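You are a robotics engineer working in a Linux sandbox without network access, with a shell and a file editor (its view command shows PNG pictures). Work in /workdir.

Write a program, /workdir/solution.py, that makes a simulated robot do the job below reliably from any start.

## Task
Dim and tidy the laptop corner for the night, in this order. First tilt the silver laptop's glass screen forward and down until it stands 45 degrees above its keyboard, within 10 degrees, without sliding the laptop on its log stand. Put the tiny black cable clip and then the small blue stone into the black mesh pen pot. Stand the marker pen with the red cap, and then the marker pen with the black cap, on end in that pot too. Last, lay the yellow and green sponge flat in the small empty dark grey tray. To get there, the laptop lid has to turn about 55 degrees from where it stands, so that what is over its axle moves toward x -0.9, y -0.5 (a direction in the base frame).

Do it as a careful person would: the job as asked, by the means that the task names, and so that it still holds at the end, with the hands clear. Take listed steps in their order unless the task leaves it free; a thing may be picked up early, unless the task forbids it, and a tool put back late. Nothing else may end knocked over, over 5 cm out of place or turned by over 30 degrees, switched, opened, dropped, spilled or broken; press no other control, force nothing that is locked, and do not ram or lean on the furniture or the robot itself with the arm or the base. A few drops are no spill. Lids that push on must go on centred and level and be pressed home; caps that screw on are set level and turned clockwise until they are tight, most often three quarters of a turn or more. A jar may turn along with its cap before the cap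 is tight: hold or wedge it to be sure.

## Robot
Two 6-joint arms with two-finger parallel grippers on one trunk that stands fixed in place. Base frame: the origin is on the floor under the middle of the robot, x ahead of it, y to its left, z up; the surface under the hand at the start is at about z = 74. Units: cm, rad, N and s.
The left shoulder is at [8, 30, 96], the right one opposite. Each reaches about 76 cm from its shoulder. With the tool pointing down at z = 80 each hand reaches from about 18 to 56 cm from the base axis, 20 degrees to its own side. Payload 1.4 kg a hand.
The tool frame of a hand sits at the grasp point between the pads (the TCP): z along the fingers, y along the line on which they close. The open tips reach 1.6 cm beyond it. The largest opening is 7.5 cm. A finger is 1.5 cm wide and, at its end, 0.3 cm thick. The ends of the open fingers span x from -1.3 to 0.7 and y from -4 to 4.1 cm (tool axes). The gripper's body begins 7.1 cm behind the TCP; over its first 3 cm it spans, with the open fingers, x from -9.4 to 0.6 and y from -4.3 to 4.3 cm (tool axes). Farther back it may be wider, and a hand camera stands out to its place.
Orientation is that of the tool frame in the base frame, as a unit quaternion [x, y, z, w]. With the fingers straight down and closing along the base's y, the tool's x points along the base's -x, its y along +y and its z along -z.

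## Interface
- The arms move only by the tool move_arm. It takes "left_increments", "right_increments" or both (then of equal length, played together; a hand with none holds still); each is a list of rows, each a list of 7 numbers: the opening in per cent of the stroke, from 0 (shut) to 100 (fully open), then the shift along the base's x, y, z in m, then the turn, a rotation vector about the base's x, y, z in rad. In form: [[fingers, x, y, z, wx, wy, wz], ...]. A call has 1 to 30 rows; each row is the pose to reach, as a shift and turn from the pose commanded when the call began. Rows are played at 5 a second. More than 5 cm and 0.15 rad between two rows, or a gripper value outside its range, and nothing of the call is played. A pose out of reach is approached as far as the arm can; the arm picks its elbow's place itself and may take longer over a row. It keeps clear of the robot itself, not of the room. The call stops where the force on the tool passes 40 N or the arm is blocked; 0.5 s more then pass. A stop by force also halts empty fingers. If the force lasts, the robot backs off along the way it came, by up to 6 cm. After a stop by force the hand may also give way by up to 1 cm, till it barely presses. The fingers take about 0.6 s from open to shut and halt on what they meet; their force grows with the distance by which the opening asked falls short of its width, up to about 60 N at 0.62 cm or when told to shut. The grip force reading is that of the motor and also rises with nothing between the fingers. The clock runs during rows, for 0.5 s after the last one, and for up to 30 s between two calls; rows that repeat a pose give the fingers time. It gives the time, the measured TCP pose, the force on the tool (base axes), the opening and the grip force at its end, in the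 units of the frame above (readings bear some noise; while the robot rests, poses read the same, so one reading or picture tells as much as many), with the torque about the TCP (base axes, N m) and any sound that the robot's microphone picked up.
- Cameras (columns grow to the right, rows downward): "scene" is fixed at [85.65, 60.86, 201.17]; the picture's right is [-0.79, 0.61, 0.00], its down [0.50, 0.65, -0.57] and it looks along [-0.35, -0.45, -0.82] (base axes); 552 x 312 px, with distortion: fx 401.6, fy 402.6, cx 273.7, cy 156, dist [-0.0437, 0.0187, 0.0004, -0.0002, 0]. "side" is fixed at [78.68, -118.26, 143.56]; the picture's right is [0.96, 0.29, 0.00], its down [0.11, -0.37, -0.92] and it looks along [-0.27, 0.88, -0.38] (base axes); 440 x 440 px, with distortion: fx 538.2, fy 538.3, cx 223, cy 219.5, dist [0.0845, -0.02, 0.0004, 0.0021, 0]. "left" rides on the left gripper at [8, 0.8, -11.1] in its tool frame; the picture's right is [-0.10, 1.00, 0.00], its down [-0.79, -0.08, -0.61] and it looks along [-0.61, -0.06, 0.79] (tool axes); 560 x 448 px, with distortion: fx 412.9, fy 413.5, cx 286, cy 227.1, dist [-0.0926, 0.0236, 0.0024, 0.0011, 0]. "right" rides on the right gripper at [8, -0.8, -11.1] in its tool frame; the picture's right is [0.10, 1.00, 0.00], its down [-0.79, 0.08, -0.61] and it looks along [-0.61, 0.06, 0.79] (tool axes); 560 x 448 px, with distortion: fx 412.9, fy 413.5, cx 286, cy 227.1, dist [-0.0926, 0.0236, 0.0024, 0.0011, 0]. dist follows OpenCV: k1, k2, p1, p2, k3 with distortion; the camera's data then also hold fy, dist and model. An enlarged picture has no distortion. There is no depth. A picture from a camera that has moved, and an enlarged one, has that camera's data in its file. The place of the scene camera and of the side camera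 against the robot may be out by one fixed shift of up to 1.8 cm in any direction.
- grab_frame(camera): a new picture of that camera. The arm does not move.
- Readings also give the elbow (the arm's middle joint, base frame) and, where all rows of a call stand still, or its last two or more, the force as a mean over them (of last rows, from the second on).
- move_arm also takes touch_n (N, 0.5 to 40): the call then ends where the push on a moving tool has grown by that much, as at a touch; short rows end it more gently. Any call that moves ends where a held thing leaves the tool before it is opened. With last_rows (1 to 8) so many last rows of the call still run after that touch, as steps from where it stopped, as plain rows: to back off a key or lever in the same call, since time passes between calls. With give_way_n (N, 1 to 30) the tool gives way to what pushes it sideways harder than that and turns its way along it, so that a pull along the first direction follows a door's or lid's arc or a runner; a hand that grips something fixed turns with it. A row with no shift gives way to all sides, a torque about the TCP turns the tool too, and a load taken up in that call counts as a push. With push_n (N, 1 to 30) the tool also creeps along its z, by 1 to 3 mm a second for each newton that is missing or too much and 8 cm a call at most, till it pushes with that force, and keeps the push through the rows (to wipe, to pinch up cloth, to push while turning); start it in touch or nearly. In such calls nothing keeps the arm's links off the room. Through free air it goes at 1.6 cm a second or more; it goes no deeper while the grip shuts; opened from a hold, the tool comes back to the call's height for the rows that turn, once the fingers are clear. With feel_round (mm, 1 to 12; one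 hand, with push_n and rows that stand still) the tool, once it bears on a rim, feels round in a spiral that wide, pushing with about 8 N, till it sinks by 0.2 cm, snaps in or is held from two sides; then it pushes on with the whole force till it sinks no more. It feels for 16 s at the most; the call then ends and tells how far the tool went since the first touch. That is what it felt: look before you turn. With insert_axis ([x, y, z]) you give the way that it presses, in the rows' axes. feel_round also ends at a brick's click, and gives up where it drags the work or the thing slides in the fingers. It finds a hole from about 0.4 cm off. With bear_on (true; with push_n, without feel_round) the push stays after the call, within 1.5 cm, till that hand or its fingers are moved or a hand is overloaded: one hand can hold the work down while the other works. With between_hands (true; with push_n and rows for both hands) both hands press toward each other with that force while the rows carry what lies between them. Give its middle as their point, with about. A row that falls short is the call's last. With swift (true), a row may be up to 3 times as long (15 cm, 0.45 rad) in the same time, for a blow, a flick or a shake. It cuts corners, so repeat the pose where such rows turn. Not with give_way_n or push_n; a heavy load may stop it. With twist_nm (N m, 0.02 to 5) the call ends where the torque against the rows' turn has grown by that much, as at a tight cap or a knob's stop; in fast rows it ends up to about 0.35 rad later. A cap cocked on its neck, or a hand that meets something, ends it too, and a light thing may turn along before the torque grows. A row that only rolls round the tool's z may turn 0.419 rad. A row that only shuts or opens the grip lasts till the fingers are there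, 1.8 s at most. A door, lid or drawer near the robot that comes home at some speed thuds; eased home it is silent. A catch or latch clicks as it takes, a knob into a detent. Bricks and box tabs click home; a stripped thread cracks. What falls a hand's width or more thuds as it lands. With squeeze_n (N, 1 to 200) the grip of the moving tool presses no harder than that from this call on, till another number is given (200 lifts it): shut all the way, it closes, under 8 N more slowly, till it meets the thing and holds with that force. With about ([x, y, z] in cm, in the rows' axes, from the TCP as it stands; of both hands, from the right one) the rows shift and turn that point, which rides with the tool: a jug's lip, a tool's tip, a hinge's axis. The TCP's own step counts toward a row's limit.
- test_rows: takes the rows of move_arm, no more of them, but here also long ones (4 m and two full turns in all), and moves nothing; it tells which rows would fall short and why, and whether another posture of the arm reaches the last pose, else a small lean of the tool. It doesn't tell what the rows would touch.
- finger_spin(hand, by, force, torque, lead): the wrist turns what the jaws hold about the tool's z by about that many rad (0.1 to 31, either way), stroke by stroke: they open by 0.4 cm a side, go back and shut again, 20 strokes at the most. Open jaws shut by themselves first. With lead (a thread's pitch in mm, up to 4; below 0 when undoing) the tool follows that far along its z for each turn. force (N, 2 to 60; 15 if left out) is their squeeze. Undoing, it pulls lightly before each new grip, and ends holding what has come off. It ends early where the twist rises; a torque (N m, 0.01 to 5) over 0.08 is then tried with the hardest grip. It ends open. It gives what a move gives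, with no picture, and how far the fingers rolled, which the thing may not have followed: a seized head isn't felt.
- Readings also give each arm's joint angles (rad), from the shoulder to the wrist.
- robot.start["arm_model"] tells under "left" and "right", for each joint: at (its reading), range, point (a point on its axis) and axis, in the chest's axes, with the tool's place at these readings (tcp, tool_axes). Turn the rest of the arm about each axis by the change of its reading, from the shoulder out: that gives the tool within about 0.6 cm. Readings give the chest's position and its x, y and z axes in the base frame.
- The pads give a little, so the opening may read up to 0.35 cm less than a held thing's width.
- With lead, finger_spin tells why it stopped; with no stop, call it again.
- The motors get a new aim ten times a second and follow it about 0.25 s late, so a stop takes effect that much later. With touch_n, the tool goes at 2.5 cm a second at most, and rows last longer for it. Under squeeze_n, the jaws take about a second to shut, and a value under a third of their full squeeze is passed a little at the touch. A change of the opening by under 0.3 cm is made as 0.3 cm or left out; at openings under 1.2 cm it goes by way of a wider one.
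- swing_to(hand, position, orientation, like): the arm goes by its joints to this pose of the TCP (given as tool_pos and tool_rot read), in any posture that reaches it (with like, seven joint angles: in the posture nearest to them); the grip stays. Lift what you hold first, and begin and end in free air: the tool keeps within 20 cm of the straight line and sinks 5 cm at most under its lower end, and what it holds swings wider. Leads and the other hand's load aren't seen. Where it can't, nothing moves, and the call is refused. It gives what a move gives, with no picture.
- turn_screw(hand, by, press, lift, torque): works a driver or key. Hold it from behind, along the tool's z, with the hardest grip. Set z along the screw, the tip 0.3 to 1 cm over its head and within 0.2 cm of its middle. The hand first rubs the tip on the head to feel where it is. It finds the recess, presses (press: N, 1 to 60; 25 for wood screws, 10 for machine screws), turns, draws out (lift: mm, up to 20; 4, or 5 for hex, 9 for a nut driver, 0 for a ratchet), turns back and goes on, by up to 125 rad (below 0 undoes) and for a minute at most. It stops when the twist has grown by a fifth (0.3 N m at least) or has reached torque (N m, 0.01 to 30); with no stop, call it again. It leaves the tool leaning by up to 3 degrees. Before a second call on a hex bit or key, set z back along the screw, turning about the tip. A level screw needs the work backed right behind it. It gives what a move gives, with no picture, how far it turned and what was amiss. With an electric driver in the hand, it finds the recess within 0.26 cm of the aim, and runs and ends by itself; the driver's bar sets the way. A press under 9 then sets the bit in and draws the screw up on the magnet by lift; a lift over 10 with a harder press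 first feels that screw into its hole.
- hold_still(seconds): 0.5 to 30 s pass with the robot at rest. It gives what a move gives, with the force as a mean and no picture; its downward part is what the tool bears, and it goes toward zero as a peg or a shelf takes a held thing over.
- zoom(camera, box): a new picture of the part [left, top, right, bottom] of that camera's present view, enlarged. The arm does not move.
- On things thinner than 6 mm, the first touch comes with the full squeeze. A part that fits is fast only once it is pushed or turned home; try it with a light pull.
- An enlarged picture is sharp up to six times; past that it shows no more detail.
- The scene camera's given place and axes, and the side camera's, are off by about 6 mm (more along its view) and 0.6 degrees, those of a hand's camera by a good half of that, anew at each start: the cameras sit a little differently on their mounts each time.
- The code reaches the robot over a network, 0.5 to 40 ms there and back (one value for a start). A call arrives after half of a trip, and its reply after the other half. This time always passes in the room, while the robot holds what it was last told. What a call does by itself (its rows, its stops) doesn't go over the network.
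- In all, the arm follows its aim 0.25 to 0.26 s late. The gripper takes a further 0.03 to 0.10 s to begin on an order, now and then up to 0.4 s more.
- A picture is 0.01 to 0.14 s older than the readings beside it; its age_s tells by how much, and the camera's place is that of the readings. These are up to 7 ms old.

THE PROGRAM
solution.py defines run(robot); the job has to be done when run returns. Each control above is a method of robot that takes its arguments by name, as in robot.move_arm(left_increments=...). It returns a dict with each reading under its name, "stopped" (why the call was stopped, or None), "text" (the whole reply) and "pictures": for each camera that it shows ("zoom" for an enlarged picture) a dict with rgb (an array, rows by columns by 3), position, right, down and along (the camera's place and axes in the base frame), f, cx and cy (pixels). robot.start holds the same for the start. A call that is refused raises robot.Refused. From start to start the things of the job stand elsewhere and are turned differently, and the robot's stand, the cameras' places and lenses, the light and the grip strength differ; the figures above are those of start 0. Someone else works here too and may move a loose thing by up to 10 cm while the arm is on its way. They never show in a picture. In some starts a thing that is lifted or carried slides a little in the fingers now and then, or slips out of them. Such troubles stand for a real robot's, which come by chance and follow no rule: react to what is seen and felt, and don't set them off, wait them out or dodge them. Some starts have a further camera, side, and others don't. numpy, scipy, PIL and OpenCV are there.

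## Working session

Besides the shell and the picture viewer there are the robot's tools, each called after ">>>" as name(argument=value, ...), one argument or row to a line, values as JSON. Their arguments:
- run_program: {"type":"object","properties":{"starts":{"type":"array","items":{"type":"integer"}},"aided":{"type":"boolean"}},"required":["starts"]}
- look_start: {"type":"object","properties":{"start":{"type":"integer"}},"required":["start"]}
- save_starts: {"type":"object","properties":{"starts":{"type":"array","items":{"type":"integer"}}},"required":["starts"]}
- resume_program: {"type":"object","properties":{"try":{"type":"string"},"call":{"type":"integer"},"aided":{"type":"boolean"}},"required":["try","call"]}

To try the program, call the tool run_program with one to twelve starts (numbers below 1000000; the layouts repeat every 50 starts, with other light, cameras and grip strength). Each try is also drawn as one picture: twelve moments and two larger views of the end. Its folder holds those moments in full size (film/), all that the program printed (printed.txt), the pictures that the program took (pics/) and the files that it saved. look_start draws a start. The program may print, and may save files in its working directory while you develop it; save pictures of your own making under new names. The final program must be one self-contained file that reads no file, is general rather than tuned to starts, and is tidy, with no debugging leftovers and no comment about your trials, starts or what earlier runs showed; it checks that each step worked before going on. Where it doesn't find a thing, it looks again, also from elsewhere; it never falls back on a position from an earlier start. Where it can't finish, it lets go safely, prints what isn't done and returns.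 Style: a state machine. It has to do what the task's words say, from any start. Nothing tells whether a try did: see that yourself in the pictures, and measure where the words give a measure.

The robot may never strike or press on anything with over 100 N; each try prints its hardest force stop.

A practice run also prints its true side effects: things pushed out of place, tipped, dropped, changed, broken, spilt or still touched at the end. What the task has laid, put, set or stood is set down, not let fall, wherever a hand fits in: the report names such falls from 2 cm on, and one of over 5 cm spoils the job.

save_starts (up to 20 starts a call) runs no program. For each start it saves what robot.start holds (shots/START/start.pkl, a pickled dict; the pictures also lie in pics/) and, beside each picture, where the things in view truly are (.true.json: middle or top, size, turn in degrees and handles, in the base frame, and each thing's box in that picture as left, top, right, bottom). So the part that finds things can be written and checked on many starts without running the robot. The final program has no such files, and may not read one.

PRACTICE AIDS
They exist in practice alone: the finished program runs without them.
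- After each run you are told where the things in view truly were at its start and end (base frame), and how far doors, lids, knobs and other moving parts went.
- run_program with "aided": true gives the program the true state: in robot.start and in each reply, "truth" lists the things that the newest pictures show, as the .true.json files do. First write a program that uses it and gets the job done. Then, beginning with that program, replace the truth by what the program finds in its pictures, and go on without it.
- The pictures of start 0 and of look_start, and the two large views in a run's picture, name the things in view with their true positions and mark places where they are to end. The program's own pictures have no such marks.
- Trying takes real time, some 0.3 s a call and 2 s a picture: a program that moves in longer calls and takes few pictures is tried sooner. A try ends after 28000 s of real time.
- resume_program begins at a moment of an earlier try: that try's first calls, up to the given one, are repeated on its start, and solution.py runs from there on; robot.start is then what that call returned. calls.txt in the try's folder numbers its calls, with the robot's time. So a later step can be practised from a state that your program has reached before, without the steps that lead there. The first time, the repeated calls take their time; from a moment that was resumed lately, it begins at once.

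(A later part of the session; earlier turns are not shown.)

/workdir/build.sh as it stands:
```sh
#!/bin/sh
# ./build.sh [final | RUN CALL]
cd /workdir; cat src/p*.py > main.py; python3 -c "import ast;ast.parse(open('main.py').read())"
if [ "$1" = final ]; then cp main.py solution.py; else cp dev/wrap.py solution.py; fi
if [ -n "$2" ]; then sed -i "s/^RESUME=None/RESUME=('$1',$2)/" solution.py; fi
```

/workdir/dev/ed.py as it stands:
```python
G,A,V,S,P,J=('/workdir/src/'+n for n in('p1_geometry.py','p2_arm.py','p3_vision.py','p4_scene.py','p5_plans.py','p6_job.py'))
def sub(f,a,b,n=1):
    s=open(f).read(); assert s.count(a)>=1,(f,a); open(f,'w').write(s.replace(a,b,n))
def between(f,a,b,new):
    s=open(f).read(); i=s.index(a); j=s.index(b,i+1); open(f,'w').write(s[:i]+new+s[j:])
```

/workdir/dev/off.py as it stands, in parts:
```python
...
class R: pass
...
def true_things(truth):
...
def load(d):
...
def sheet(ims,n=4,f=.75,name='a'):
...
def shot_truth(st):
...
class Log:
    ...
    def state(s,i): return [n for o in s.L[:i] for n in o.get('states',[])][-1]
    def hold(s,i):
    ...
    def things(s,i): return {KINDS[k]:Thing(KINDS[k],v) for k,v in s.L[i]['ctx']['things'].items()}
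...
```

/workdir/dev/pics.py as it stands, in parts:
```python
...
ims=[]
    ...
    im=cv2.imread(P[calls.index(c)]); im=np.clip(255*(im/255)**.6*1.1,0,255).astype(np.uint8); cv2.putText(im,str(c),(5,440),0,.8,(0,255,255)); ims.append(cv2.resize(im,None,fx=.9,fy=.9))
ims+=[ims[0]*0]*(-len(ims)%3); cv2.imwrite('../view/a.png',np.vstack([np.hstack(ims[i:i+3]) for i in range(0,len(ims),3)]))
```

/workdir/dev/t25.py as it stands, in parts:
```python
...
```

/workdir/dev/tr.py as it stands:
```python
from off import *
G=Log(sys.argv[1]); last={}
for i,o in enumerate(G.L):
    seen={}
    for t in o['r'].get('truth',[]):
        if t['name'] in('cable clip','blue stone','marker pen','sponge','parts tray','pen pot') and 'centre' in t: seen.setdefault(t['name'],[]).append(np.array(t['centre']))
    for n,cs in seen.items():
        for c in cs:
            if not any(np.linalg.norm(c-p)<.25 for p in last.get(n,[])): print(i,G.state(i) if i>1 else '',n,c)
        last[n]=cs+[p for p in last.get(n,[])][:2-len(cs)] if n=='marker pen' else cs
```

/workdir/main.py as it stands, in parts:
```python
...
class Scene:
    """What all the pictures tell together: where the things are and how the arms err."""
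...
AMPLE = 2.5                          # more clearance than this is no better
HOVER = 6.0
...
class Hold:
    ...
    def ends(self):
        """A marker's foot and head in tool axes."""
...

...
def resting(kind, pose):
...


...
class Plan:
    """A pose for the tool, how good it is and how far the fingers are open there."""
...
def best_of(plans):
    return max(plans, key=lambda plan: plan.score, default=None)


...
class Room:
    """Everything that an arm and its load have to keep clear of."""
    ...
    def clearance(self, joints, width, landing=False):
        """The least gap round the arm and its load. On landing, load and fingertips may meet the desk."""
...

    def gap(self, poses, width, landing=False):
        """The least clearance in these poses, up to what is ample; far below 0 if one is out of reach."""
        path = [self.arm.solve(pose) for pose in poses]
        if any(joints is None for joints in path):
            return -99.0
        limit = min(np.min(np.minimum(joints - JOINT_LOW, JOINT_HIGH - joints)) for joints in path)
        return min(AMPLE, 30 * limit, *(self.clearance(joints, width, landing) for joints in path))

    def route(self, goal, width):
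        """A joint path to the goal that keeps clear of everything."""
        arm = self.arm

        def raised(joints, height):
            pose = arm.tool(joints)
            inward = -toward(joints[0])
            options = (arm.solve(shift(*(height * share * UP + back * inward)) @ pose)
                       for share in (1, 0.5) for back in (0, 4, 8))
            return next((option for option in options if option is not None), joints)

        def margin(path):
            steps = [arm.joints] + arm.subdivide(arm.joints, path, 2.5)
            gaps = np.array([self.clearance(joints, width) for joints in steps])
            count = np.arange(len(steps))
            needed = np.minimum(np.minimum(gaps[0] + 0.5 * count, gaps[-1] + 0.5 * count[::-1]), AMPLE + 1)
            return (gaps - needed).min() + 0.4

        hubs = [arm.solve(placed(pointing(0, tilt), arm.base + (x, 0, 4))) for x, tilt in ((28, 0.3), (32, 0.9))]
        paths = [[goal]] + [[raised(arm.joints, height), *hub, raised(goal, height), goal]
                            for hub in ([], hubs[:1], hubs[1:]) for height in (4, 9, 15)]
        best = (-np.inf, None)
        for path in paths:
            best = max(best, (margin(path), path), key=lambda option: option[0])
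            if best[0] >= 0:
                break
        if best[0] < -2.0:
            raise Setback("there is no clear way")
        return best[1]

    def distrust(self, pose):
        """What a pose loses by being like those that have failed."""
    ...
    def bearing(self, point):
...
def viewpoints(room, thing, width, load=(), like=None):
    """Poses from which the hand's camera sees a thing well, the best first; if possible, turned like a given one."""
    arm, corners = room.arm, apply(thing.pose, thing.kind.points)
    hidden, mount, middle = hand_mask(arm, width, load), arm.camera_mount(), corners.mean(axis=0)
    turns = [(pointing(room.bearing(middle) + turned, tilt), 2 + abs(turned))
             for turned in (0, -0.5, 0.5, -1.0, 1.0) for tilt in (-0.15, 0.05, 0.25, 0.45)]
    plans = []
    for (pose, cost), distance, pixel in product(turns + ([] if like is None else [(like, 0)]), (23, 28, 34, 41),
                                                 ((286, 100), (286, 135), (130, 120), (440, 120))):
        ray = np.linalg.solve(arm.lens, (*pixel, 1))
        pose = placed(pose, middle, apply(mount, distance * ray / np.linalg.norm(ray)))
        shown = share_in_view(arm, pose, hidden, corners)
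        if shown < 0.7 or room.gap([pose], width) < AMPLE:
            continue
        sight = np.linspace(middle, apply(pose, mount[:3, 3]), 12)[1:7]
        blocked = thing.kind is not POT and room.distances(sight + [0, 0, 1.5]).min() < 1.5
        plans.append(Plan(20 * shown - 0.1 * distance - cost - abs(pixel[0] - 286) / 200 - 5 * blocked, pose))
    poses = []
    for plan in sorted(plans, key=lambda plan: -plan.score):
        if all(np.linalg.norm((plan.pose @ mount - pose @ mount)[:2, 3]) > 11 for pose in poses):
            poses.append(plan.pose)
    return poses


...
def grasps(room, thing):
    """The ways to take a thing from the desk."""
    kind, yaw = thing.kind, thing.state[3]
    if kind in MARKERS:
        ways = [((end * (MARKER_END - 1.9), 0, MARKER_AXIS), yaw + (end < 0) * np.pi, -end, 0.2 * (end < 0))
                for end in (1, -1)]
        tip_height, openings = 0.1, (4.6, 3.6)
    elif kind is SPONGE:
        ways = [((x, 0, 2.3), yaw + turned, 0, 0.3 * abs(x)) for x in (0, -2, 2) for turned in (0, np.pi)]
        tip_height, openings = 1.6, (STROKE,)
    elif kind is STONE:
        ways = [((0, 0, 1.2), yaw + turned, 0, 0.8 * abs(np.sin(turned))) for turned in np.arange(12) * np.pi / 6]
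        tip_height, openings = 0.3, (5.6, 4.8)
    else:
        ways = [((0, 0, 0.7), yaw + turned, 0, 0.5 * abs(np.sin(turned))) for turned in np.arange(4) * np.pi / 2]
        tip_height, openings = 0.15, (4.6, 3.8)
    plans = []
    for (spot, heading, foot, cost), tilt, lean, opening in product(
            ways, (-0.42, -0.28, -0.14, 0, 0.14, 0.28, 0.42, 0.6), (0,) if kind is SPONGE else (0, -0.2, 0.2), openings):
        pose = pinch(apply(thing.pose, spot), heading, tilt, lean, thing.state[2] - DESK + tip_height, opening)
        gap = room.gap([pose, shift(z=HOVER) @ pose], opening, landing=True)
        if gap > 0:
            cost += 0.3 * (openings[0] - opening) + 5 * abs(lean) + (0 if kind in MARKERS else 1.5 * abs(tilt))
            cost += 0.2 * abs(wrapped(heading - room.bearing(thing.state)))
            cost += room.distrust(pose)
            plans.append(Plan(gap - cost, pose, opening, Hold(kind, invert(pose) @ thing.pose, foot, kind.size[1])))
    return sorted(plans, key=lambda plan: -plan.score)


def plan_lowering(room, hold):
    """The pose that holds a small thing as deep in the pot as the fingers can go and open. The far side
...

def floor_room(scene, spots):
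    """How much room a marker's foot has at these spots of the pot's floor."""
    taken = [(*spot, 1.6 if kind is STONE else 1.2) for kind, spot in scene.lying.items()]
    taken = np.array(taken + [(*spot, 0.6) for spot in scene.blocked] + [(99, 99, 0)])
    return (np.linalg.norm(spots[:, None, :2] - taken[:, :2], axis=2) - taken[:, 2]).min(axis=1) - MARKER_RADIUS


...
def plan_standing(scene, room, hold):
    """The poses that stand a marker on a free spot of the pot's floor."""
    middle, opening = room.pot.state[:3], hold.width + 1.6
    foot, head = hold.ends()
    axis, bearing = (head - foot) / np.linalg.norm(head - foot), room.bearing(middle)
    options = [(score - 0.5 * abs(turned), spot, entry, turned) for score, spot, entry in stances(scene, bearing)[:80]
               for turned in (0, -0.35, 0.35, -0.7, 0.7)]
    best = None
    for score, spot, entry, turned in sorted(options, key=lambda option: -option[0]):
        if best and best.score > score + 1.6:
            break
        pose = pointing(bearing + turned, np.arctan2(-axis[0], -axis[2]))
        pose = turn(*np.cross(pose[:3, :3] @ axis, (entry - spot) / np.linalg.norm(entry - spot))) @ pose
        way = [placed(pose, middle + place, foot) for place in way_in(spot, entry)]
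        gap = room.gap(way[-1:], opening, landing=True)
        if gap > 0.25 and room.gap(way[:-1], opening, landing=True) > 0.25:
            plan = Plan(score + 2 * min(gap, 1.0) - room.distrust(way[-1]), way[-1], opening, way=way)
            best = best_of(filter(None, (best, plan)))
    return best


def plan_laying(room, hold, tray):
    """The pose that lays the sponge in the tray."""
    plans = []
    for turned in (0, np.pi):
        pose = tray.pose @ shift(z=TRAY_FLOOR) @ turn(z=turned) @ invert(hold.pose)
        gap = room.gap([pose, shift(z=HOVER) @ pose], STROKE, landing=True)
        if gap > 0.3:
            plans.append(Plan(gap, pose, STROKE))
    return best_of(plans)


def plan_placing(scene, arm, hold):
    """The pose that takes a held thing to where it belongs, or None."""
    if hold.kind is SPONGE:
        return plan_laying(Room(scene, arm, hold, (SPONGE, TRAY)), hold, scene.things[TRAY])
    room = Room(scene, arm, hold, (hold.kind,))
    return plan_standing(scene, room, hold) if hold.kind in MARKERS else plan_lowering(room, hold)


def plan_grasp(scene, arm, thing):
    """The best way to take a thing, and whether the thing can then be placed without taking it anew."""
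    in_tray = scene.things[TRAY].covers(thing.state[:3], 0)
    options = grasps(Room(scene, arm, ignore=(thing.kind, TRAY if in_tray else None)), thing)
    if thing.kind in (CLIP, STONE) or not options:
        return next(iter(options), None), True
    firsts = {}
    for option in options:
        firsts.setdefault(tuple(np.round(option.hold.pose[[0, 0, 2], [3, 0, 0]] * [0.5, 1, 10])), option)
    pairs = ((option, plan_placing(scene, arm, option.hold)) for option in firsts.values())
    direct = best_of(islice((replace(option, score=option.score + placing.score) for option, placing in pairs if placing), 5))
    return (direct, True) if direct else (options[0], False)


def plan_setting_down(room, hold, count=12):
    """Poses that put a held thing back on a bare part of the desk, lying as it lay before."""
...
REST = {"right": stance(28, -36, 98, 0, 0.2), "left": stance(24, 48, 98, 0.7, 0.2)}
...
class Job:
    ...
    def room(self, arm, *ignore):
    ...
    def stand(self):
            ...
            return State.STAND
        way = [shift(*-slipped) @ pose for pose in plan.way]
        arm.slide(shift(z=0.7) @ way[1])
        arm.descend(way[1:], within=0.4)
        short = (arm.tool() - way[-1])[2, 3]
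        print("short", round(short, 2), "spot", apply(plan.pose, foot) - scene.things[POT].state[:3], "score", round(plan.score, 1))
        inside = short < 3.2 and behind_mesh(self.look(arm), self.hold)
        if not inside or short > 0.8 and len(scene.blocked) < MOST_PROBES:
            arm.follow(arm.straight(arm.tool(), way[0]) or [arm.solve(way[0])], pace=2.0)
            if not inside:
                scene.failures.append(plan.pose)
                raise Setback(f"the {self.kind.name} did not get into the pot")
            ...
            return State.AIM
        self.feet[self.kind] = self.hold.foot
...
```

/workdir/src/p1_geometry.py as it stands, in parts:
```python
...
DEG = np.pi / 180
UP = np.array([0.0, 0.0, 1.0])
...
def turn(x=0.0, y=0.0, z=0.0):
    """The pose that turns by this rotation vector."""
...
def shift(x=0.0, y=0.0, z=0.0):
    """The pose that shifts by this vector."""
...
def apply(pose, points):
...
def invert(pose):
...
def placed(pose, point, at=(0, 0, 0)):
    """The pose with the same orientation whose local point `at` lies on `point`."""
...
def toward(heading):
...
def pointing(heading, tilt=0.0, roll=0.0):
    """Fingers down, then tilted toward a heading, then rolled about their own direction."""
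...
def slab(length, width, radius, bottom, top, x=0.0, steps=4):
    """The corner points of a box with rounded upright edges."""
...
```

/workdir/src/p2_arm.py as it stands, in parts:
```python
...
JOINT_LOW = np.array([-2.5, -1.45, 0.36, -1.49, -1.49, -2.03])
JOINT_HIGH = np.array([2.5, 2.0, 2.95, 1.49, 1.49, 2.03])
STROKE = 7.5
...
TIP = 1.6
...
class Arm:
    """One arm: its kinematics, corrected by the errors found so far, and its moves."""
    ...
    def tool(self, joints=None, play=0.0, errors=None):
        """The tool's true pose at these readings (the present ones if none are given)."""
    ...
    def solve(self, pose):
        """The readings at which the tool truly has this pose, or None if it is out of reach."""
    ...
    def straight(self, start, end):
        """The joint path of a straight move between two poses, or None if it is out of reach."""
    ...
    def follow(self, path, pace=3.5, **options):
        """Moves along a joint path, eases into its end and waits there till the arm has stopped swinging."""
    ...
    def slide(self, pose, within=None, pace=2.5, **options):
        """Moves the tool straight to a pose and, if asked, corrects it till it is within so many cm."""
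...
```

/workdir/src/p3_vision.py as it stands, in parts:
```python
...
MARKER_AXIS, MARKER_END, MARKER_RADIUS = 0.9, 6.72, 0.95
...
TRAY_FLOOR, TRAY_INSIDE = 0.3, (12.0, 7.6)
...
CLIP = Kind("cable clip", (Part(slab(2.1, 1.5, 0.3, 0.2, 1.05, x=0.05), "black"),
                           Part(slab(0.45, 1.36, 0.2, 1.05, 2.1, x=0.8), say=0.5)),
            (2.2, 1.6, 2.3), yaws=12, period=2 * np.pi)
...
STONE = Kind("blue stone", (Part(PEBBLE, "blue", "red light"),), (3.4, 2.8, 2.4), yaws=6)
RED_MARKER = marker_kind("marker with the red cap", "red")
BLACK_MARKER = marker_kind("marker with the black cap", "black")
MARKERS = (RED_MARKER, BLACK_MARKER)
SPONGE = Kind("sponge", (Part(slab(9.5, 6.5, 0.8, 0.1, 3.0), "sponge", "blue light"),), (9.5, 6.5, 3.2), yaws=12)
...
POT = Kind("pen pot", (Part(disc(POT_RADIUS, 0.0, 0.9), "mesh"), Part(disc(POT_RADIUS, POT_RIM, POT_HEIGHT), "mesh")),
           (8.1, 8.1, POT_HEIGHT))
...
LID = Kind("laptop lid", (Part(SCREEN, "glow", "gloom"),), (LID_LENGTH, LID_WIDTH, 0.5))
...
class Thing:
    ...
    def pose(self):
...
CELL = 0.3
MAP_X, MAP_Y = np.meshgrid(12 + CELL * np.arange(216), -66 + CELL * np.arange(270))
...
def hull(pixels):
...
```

```bash
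cd /workdir && PYTHONPATH=dev python3 - <<'EOF'
from ed import *
sub(J,"arm.follow(arm.straight(arm.tool(), way[0]) or [arm.solve(way[0])], pace=2.0)","arm.slide(way[0], pace=2.0)")
EOF
./build.sh; cd dev; cat > t9.py <<'EOF'
from off import *
from multiprocessing import Pool
def setup(st):
    rb=R(); rb.start=pickle.load(open(f'../shots/{st}/start.pkl','rb')); A=Arm(rb,'right'); L=Arm(rb,'left'); S=Scene([A,L]); S.things=true_things(shot_truth(st))
    px,py=S.things[LID].state[:2]
    free=((MAP_X<px+5)&(np.hypot(MAP_X-px+15.8,MAP_Y-py+80)>5.5)&(np.hypot(MAP_X-px+6,MAP_Y-py+72)>5.5)).astype(np.uint8)
    S.clutter=CELL*(cv2.distanceTransform(free,cv2.DIST_L2,3)-cv2.distanceTransform(1-free,cv2.DIST_L2,3))
    return S,A,L
def desc(p): return 'none' if p is None else f'{p.score:.1f}/t{np.arccos(-p.pose[2,2]):.2f}'
def one(st):
    S,A,L=setup(st); out=f'{st:2d} '; rng=np.random.default_rng(st)
    if len(S.things)<8: return out+'missing truth'
    S.things[LID].state[4]=45*DEG; L.joints=L.solve(REST['left'])
    for K in (CLIP,STONE,RED_MARKER,BLACK_MARKER,SPONGE):
        t0=time.time(); g,direct=plan_grasp(S,A,S.things[K]); S.things.pop(K); out+=' | '
        if g is None: out+='NOGRASP'; continue
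        g.hold.width={CLIP:1.6,STONE:2.7}.get(K,1.9)
        if not direct:
            out+='RE '; rests=[resting(K,p.pose@g.hold.pose) for p in plan_setting_down(Room(S,A,g.hold),g.hold)]
            g=next((x[0] for x in (plan_grasp(S,A,r) for r in rests) if x[1]),None)
            if g is None: out+='NOPLACE'; continue
        p=plan_placing(S,A,g.hold); out+=(desc(g)+' '+desc(p) if K in (*MARKERS,SPONGE) or p is None else 'ok')
        if K is STONE: a=rng.uniform(0,6.3); S.lying={STONE:1.7*toward(a)[:2],CLIP:2.2*toward(a+rng.uniform(1.8,4.5))[:2]}
        if K in MARKERS and p:
            f=apply(p.pose,g.hold.ends()[0])-S.things[POT].state[:3]; o=f*[1,1,0]/np.linalg.norm(f[:2]); f=2.85*o+.8*UP
            out+=f' r{floor_room(S,f[None])[0]:.1f}'; S.standing[K]=np.linspace(f,f+13.4*(np.cos(.54)*UP-np.sin(.54)*o),18)
        if time.time()-t0>2: out+=f' {time.time()-t0:.0f}s'
    return out
if __name__=='__main__':
    with Pool(2) as p:
        for o in p.imap(one,range(int(sys.argv[1]),int(sys.argv[2]))): print(o,flush=True)
EOF
export OMP_NUM_THREADS=1; time timeout 550 python3 t9.py 0 40
```

```text
 0  | ok 4s | ok 6s | 8.4/t0.14 6.8/t1.47 r1.5 2s | 6.1/t0.14 4.2/t1.43 r0.5 | 3.8/t0.00 1.4/t0.00
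 1  | ok 5s | ok 7s | 9.5/t0.00 7.2/t1.47 r1.0 | 8.2/t0.42 6.7/t1.17 r1.4 | 2.8/t0.00 0.6/t0.00
 2  | ok 4s | ok 6s | 6.2/t0.14 5.2/t1.50 r1.3 | RE 5.1/t0.14 3.4/t1.44 r0.5 6s | 3.4/t0.00 1.0/t0.00
 3  | ok 5s | ok 7s | 9.2/t0.14 7.0/t1.35 r1.3 | 0.8/t0.28 0.9/t1.54 r1.4 | 3.4/t0.00 1.0/t0.00
 4  | ok 4s | ok 6s | 8.0/t0.14 5.8/t1.46 r1.0 2s | 5.0/t0.14 4.0/t1.55 r0.9 | 3.5/t0.00 1.0/t0.00
 5  | ok 4s | ok 5s | 7.1/t0.00 5.5/t1.46 r1.3 3s | 5.1/t0.28 5.1/t1.35 r1.0 3s | 4.6/t0.28 2.5/t0.28
 6  | ok 6s | ok 7s | 7.5/t0.00 5.6/t1.51 r1.3 2s | 5.4/t0.14 3.3/t1.46 r0.3 | 4.4/t0.28 2.5/t0.28
 7  | ok 5s | ok 8s | 8.9/t0.42 6.9/t1.26 r1.1 3s | 5.2/t0.42 6.0/t1.31 r1.1 5s | 4.7/t0.14 2.5/t0.14
 8  | ok 4s | ok 6s | 8.8/t0.14 7.8/t1.51 r1.2 3s | 9.4/t0.28 7.3/t1.21 r1.4 | 4.7/t0.14 2.5/t0.14
 9  | ok 6s | ok 7s | 8.8/t0.28 6.6/t1.12 r1.1 | RE 7.3/t0.14 4.8/t1.23 r0.7 3s | 5.0/t0.00 2.5/t0.00
10  | ok 6s | ok 7s | 8.8/t0.14 6.8/t1.50 r1.4 2s | RE 7.0/t0.14 5.0/t1.49 r0.8 4s | 4.7/t0.00 2.5/t0.00
11  | ok 4s | ok 5s | 7.7/t0.14 5.7/t1.51 r1.0 3s | 5.3/t0.14 4.2/t1.54 r0.9 2s | 4.9/t0.00 2.5/t0.00
12  | ok 3s | ok 5s | 9.5/t0.14 7.9/t1.51 r1.3 | RE 9.2/t0.14 7.1/t1.33 r1.1 4s | RE NOPLACE
13  | ok 4s | ok 5s | 9.8/t0.14 7.4/t1.48 r1.2 | 7.5/t0.28 6.0/t1.36 r1.2 | 4.5/t0.28 2.5/t0.28
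14  | ok 4s | ok 6s | 8.5/t0.14 6.4/t1.25 r1.2 | 4.3/t0.34 3.9/t1.08 r0.4 | 4.3/t0.28 2.5/t0.28
15  | ok 4s | ok 5s | 8.0/t0.14 5.7/t1.53 r1.2 3s | 7.0/t0.42 5.3/t1.26 r0.9 | RE NOPLACE
16  | ok 5s | ok 6s | 7.9/t0.14 5.6/t1.46 r0.9 | 3.7/t0.28 4.2/t1.20 r1.0 3s | 3.4/t0.00 1.0/t0.00
17  | ok 3s | ok 4s | 9.3/t0.00 7.0/t1.44 r1.5 3s | 7.3/t0.00 5.5/t1.45 r0.9 2s | 4.1/t0.42 2.5/t0.42
18  | ok 4s | ok 5s | 9.3/t0.42 6.8/t1.02 r1.4 | 3.7/t0.24 4.0/t1.56 r0.5 | 2.8/t0.00 0.6/t0.00
19  | ok 3s | ok 3s | 9.9/t0.28 7.6/t1.39 r1.2 | 8.9/t0.42 6.8/t1.13 r1.1 | RE NOPLACE
20  | ok 3s | ok 4s | 7.1/t0.14 5.0/t1.43 r0.9 | RE 6.0/t0.42 4.1/t1.37 r0.8 2s | 4.4/t0.28 2.5/t0.28
21  | ok 4s | ok 5s | 7.1/t0.28 5.0/t1.09 r0.7 | 4.7/t0.46 4.6/t1.35 r0.9 | 4.9/t0.00 2.5/t0.00
22  | ok 4s | ok 5s | 8.2/t0.28 6.1/t1.47 r1.6 | RE 6.5/t0.42 4.7/t1.26 r0.7 3s | 4.9/t0.00 2.4/t0.00
23  | ok 2s | ok 4s | 4.6/t0.14 4.9/t1.39 r0.7 | 4.8/t0.28 4.4/t1.42 r1.1 | RE NOPLACE
24  | ok 4s | ok 4s | 7.0/t0.14 5.0/t1.55 r0.8 3s | 6.6/t0.28 4.5/t1.55 r1.0 | 3.5/t0.00 1.0/t0.00
25  | ok 4s | ok 5s | 10.3/t0.14 7.9/t1.32 r1.6 | 8.4/t0.00 6.7/t1.51 r1.1 | 4.3/t0.00 1.8/t0.00
26  | ok 3s | ok 5s | 8.0/t0.14 6.0/t1.51 r1.1 | 6.2/t0.14 4.8/t1.49 r0.9 | 4.8/t0.00 2.5/t0.00
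27  | ok 3s | ok 4s | 7.7/t0.00 6.3/t1.46 r1.4 | 2.1/t0.28 2.6/t1.60 r0.3 | 4.4/t0.28 2.5/t0.28
28  | ok 3s | ok 4s | 8.5/t0.14 7.6/t1.47 r1.2 | 4.9/t0.24 5.5/t1.62 r1.3 | 4.8/t0.00 2.5/t0.00
29  | ok 3s | ok 5s | 8.1/t0.28 5.9/t1.27 r1.1 | 5.6/t0.28 3.8/t1.40 r0.8 | 4.5/t0.28 2.5/t0.28
30  | ok 3s | ok 4s | 8.2/t0.14 5.7/t1.25 r0.9 | 6.9/t0.28 4.7/t1.56 r1.0 | RE NOPLACE
31  | ok 3s | ok 5s | 10.1/t0.14 7.9/t1.31 r1.3 | 8.7/t0.28 6.8/t1.18 r1.0 | 4.3/t0.00 1.9/t0.00
32  | ok 3s | ok 4s | NOGRASP | 5.7/t0.14 5.8/t1.48 r1.2 | 4.9/t0.00 2.5/t0.00
33  | ok 3s | ok 4s | 6.0/t0.14 6.0/t1.41 r1.2 | RE 5.8/t0.28 3.4/t1.24 r0.8 | 4.4/t0.28 2.5/t0.28
34  | ok 3s | ok 4s | 9.5/t0.14 7.2/t1.27 r1.4 | 7.2/t0.14 5.1/t1.50 r1.1 | 4.9/t0.00 2.5/t0.00
35  | ok 3s | ok 5s | 7.4/t0.00 5.5/t1.38 r0.8 | 4.7/t0.28 4.9/t1.49 r1.1 | 4.4/t0.28 2.5/t0.28
36  | ok 3s | ok 4s | 7.4/t0.14 5.5/t1.48 r0.8 | 6.6/t0.28 4.5/t1.25 r0.6 | 3.2/t0.00 0.9/t0.00
37  | ok 3s | ok 5s | 7.6/t0.28 5.4/t1.48 r1.3 | 3.9/t0.14 2.7/t1.50 r0.6 | 3.8/t0.00 1.4/t0.00
38  | ok 3s | ok 3s | 7.7/t0.00 5.4/t1.60 r1.4 | 5.8/t0.14 3.9/t1.50 r0.6 2s | RE NOPLACE
39  | ok 3s | ok 5s | 5.1/t0.14 4.9/t1.56 r1.1 | 3.0/t0.34 3.1/t1.13 r0.7 | 4.7/t0.00 2.5/t0.00
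real	4m30.327s
user	8m33.408s
sys	0m0.468s
```

```bash
cd /workdir/dev; cat > t26.py <<'EOF'
from t9 import *
import matplotlib; matplotlib.use('Agg'); import matplotlib.pyplot as plt
sts=[int(a) for a in sys.argv[1:]]; fig,ax=plt.subplots(2,(len(sts)+1)//2,figsize=(16,9))
for st,a in zip(sts,ax.flat):
    S,A,L=setup(st); a.set_title(str(st)); a.set_aspect(1)
    for K,t in S.things.items():
        if K is LID:
            p=apply(shift(*t.state[:3])@turn(z=t.state[3]),slab(24.5,34,.1,0,0,x=10.5)); a.plot(*np.r_[p,p[:1]][:,:2].T,'k'); continue
        for part in K.parts:
            h=hull(apply(t.pose,part.points)[:,:2])[:,0]; a.fill(*h.T,color={RED_MARKER:'r',BLACK_MARKER:'k',STONE:'b',SPONGE:'g',TRAY:'gray',POT:'c',CLIP:'m'}[K],alpha=.3 if part.colour is None else .8)
    a.axvline(S.things[LID].state[0]+5); a.set_xlim(15,72); a.set_ylim(-50,10)
plt.tight_layout(); plt.savefig('../view/a.png',dpi=85)
EOF
python3 t26.py 12 15 19 23 30 38 32 3
```

```text
Traceback (most recent call last):
  File "/workdir/dev/t26.py", line 2, in <module>
    import matplotlib; matplotlib.use('Agg'); import matplotlib.pyplot as plt
    ^^^^^^^^^^^^^^^^^
ModuleNotFoundError: No module named 'matplotlib'
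```

View /workdir/view/a.png

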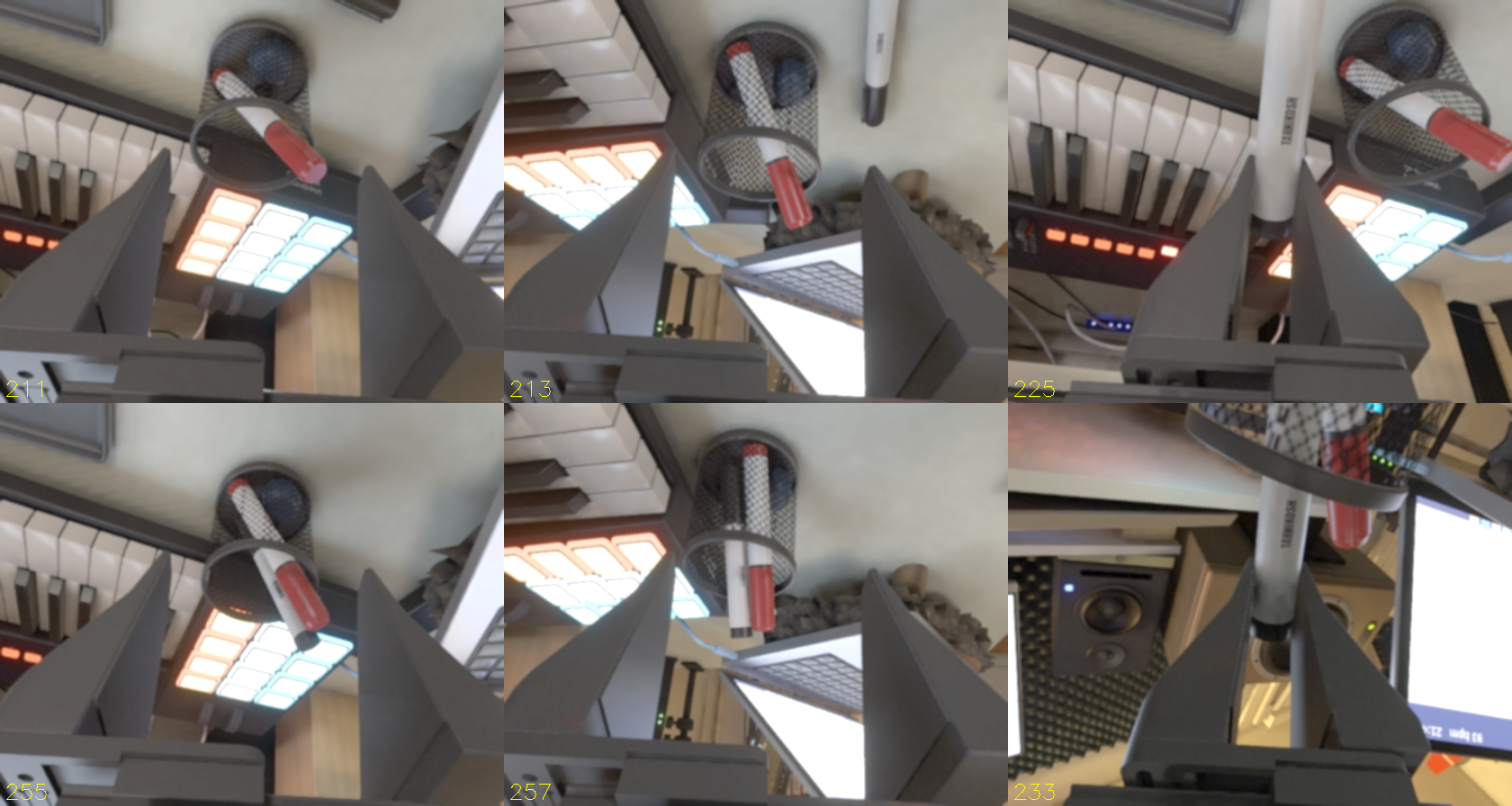

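```bash
cd /workdir/dev; cat > t26.py <<'EOF'
from t9 import *
ims=[]
for st in map(int,sys.argv[1:]):
    S,A,L=setup(st); im=np.full((400,380,3),255,np.uint8); f=lambda p:((p[:,:2]*[1,-1]+[-12,12])*6.3).astype(np.int32)
    for K,t in S.things.items():
        if K is LID: cv2.polylines(im,[f(apply(shift(*t.state[:3])@turn(z=t.state[3]),slab(24.5,34,.1,0,0,x=10.5)))],True,0); continue
        for part in K.parts: cv2.fillConvexPoly(im,f(hull(apply(t.pose,part.points)[:,:2])[:,0]),{RED_MARKER:(0,0,255),BLACK_MARKER:0,STONE:(255,0,0),SPONGE:(0,160,0),TRAY:(120,120,120),POT:(200,200,0),CLIP:(200,0,200)}[K] if part.colour else (210,210,210))
    x=S.things[LID].state[0]+5; cv2.polylines(im,[f(np.array([[x,20],[x,-60]]))],False,0); cv2.putText(im,f'{st} tray {S.things[TRAY].state[[0,1,3]]}',(3,390),0,.5,0); ims.append(im)
sheet(ims,4,1)
EOF
python3 t26.py 12 15 19 23 30 38 32 3
```

```text
(no output)
```

View /workdir/view/a.png

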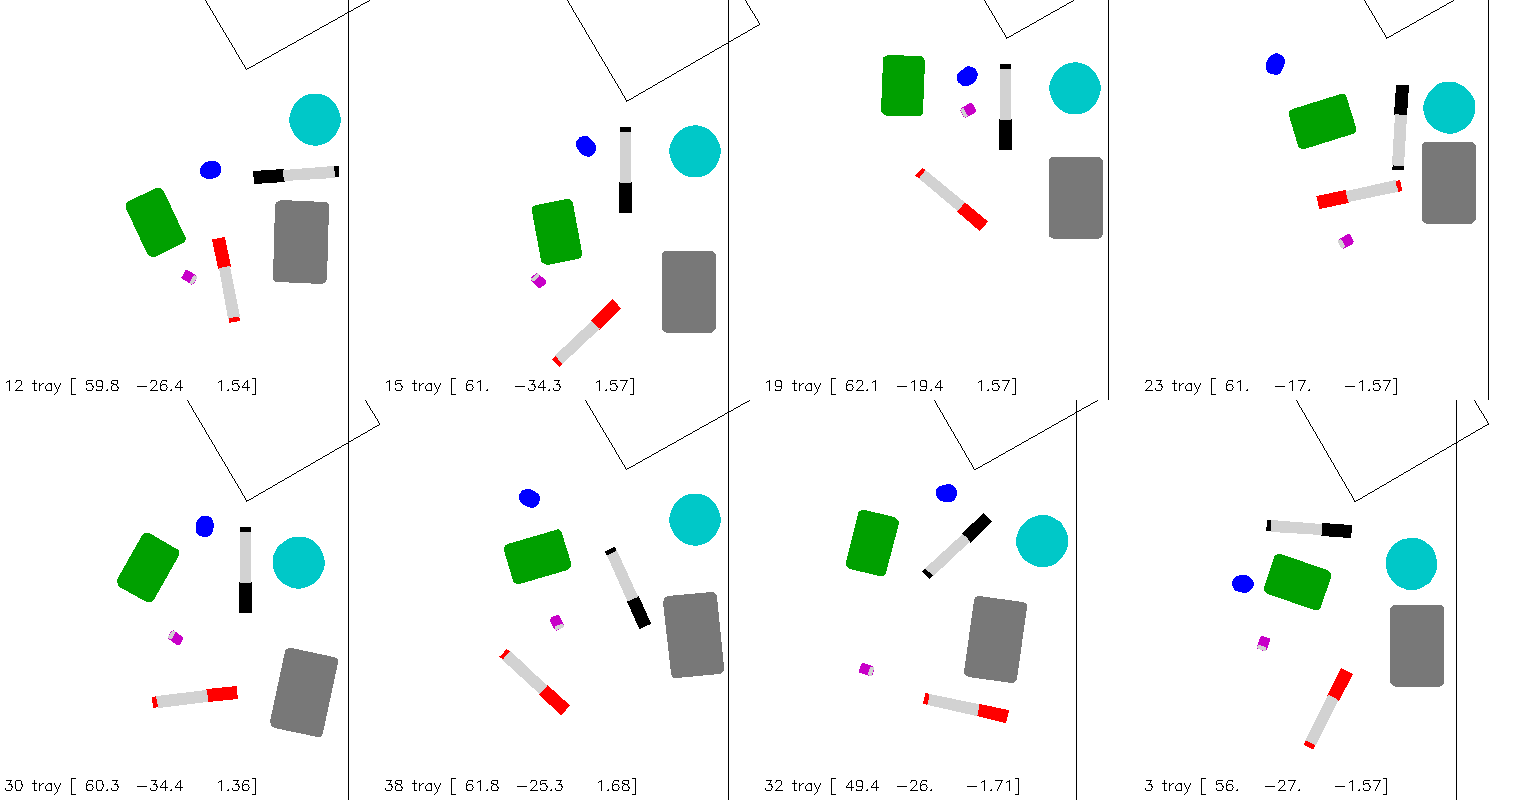

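```bash
cd /workdir && PYTHONPATH=dev python3 - <<'EOF'
from ed import *
between(P,"    def gap(self","    def route(",'''    def gap(self, poses, width, landing=False):
        """The least clearance in these poses, up to what is ample; below 0 if one is out of reach."""
        gap = AMPLE
        for pose in poses:
            joints = self.arm.solve(pose)
            if joints is None or gap < 0:
                return -99.0
            limit = np.minimum(joints - JOINT_LOW, JOINT_HIGH - joints).min()
            gap = min(gap, 30 * limit, self.clearance(joints, width, landing))
        return gap

''')
sub(P,'''        tip_height, openings = 0.1, (4.6, 3.6)
''','''        ways += [((0, 0, MARKER_AXIS), yaw + turned, 0, 0) for turned in (0, np.pi)]
        tip_height, openings = 0.1, (4.6, 3.5)
''')
between(P,"    plans = []\n    for turned, tilt, depth, far","def floor_room(",'''    options = product((0, -0.3, 0.3), (0.25, 0.4, 0.55, 0.7, 0.85), np.arange(0.5, 4.1, 0.5), (0, 0.6, 1.2, 1.8))
    best = None
    for score, turned, tilt, depth, far in sorted(((o[2] + 1.3 * o[3] - abs(o[0]), *o) for o in options), reverse=True):
        if best and best.score > score + 8:
            break
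        heading = room.bearing(rim) + turned
        pose = placed(pointing(heading, tilt), rim - depth * UP + far * toward(heading), (0, 0, TIP))
        gap = room.gap([pose, shift(z=depth + 3) @ pose], opening)
        if gap > 0.3:
            best = best_of((best, Plan(score + 10 * min(gap, 0.8) - room.distrust(pose), pose, opening)))
    return best


''')
sub(P,"return max(plans, key=lambda plan: plan.score, default=None)","return max(filter(None, plans), key=lambda plan: plan.score, default=None)")
sub(P,'''            plan = Plan(score + 2 * min(gap, 1.0) - room.distrust(way[-1]), way[-1], opening, way=way)
            best = best_of(filter(None, (best, plan)))
''','''            score += 2 * min(gap, 1.0) - room.distrust(way[-1])
            best = best_of((best, Plan(score, way[-1], opening, way=way)))
''')
between(P,"def plan_laying(","def plan_placing(",'''def plan_laying(room, hold, tray):
    """The pose that lays the sponge in the tray. Where the arm must lean to reach it, the near edge lands first."""
    near = np.sign(apply(invert(tray.pose), room.arm.base)[1])
    edge = near * SPONGE.size[1] / 2
    plans = []
    for turned, lean, along in product((0, np.pi), (0, 0.1, 0.2, 0.3, 0.4), (0, -0.7, 0.7)):
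        rest = shift(along, edge - 0.6 * near * lean, TRAY_FLOOR) @ turn(x=-near * lean) @ shift(y=-edge) @ turn(z=turned)
        pose = tray.pose @ rest @ invert(hold.pose)
        gap = room.gap([pose, shift(z=HOVER) @ pose], STROKE, landing=True)
        if gap > 0.3:
            plans.append(Plan(min(gap, 1.5) - 6 * lean - 0.7 * abs(along) - room.distrust(pose), pose, STROKE))
    return best_of(plans)


''')
sub(P,'''    return plan_standing(scene, room, hold) if hold.kind in MARKERS else plan_lowering(room, hold)''','''    if hold.kind in MARKERS:
        return plan_standing(scene, room, hold) if hold.foot else None
    return plan_lowering(room, hold)''')
sub(P,"* [0.5, 1, 10])), option)","* [0.5, 1, 10])), option)")
EOF
./build.sh; cd dev; sed -i 's/for o in p.imap(one,range(int(sys.argv\[1\]),int(sys.argv\[2\])))/for o in p.imap(one,[int(a) for a in sys.argv[1:]] or range(40))/' t9.py; export OMP_NUM_THREADS=1; time timeout 550 python3 t9.py 0 1 3 12 15 19 23 30 38 32 18 27
```

```text
 0  | ok | ok 3s | 8.4/t0.14 6.8/t1.47 r1.5 2s | 6.1/t0.14 4.2/t1.43 r0.5 | 3.8/t0.00 1.4/t0.00
 1  | ok | ok 3s | 9.5/t0.00 7.2/t1.47 r1.0 | 8.2/t0.42 6.7/t1.17 r1.4 | 2.9/t0.00 0.6/t0.10
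 3  | ok | ok 2s | 9.2/t0.14 7.0/t1.35 r1.3 | 0.8/t0.28 0.9/t1.54 r1.4 | 3.4/t0.00 1.0/t0.00
12  | ok | ok 2s | 9.5/t0.14 7.9/t1.51 r1.3 | RE 9.2/t0.14 7.1/t1.33 r1.1 2s | 3.1/t0.00 0.9/t0.10
15  | ok | ok 2s | 8.0/t0.14 5.7/t1.53 r1.2 | 7.1/t0.42 5.3/t1.26 r0.9 | 2.5/t0.00 0.3/t0.20
19  | ok | ok | 9.9/t0.28 7.6/t1.39 r1.2 | 8.9/t0.42 6.8/t1.13 r1.1 | 2.6/t0.00 0.3/t0.20
23  | ok | ok | 4.6/t0.14 4.9/t1.39 r0.7 | 4.8/t0.28 4.4/t1.42 r1.1 | 2.7/t0.00 0.3/t0.20
30  | ok | ok 2s | 8.2/t0.14 5.7/t1.25 r0.9 | 6.9/t0.28 4.7/t1.56 r1.0 | 3.3/t0.00 0.9/t0.10
38  | ok | ok 3s | 7.7/t0.00 5.4/t1.60 r1.4 | 5.8/t0.14 3.9/t1.50 r0.6 2s | 2.8/t0.00 0.3/t0.20
32  | ok | ok 2s | RE 8.2/t0.00 5.8/t1.43 r1.2 | 2.6/t0.14 2.6/t1.56 r-0.0 | 3.9/t0.00 1.5/t0.00
18  | ok | ok 3s | 9.3/t0.42 6.8/t1.02 r1.4 | 3.7/t0.24 4.0/t1.56 r0.5 | 2.9/t0.00 0.7/t0.10
27  | ok | ok 2s | 7.7/t0.00 6.3/t1.46 r1.4 | 2.1/t0.28 2.6/t1.60 r0.3 | 3.6/t0.14 1.5/t0.14
real	0m42.098s
user	1m22.175s
sys	0m0.135s
```

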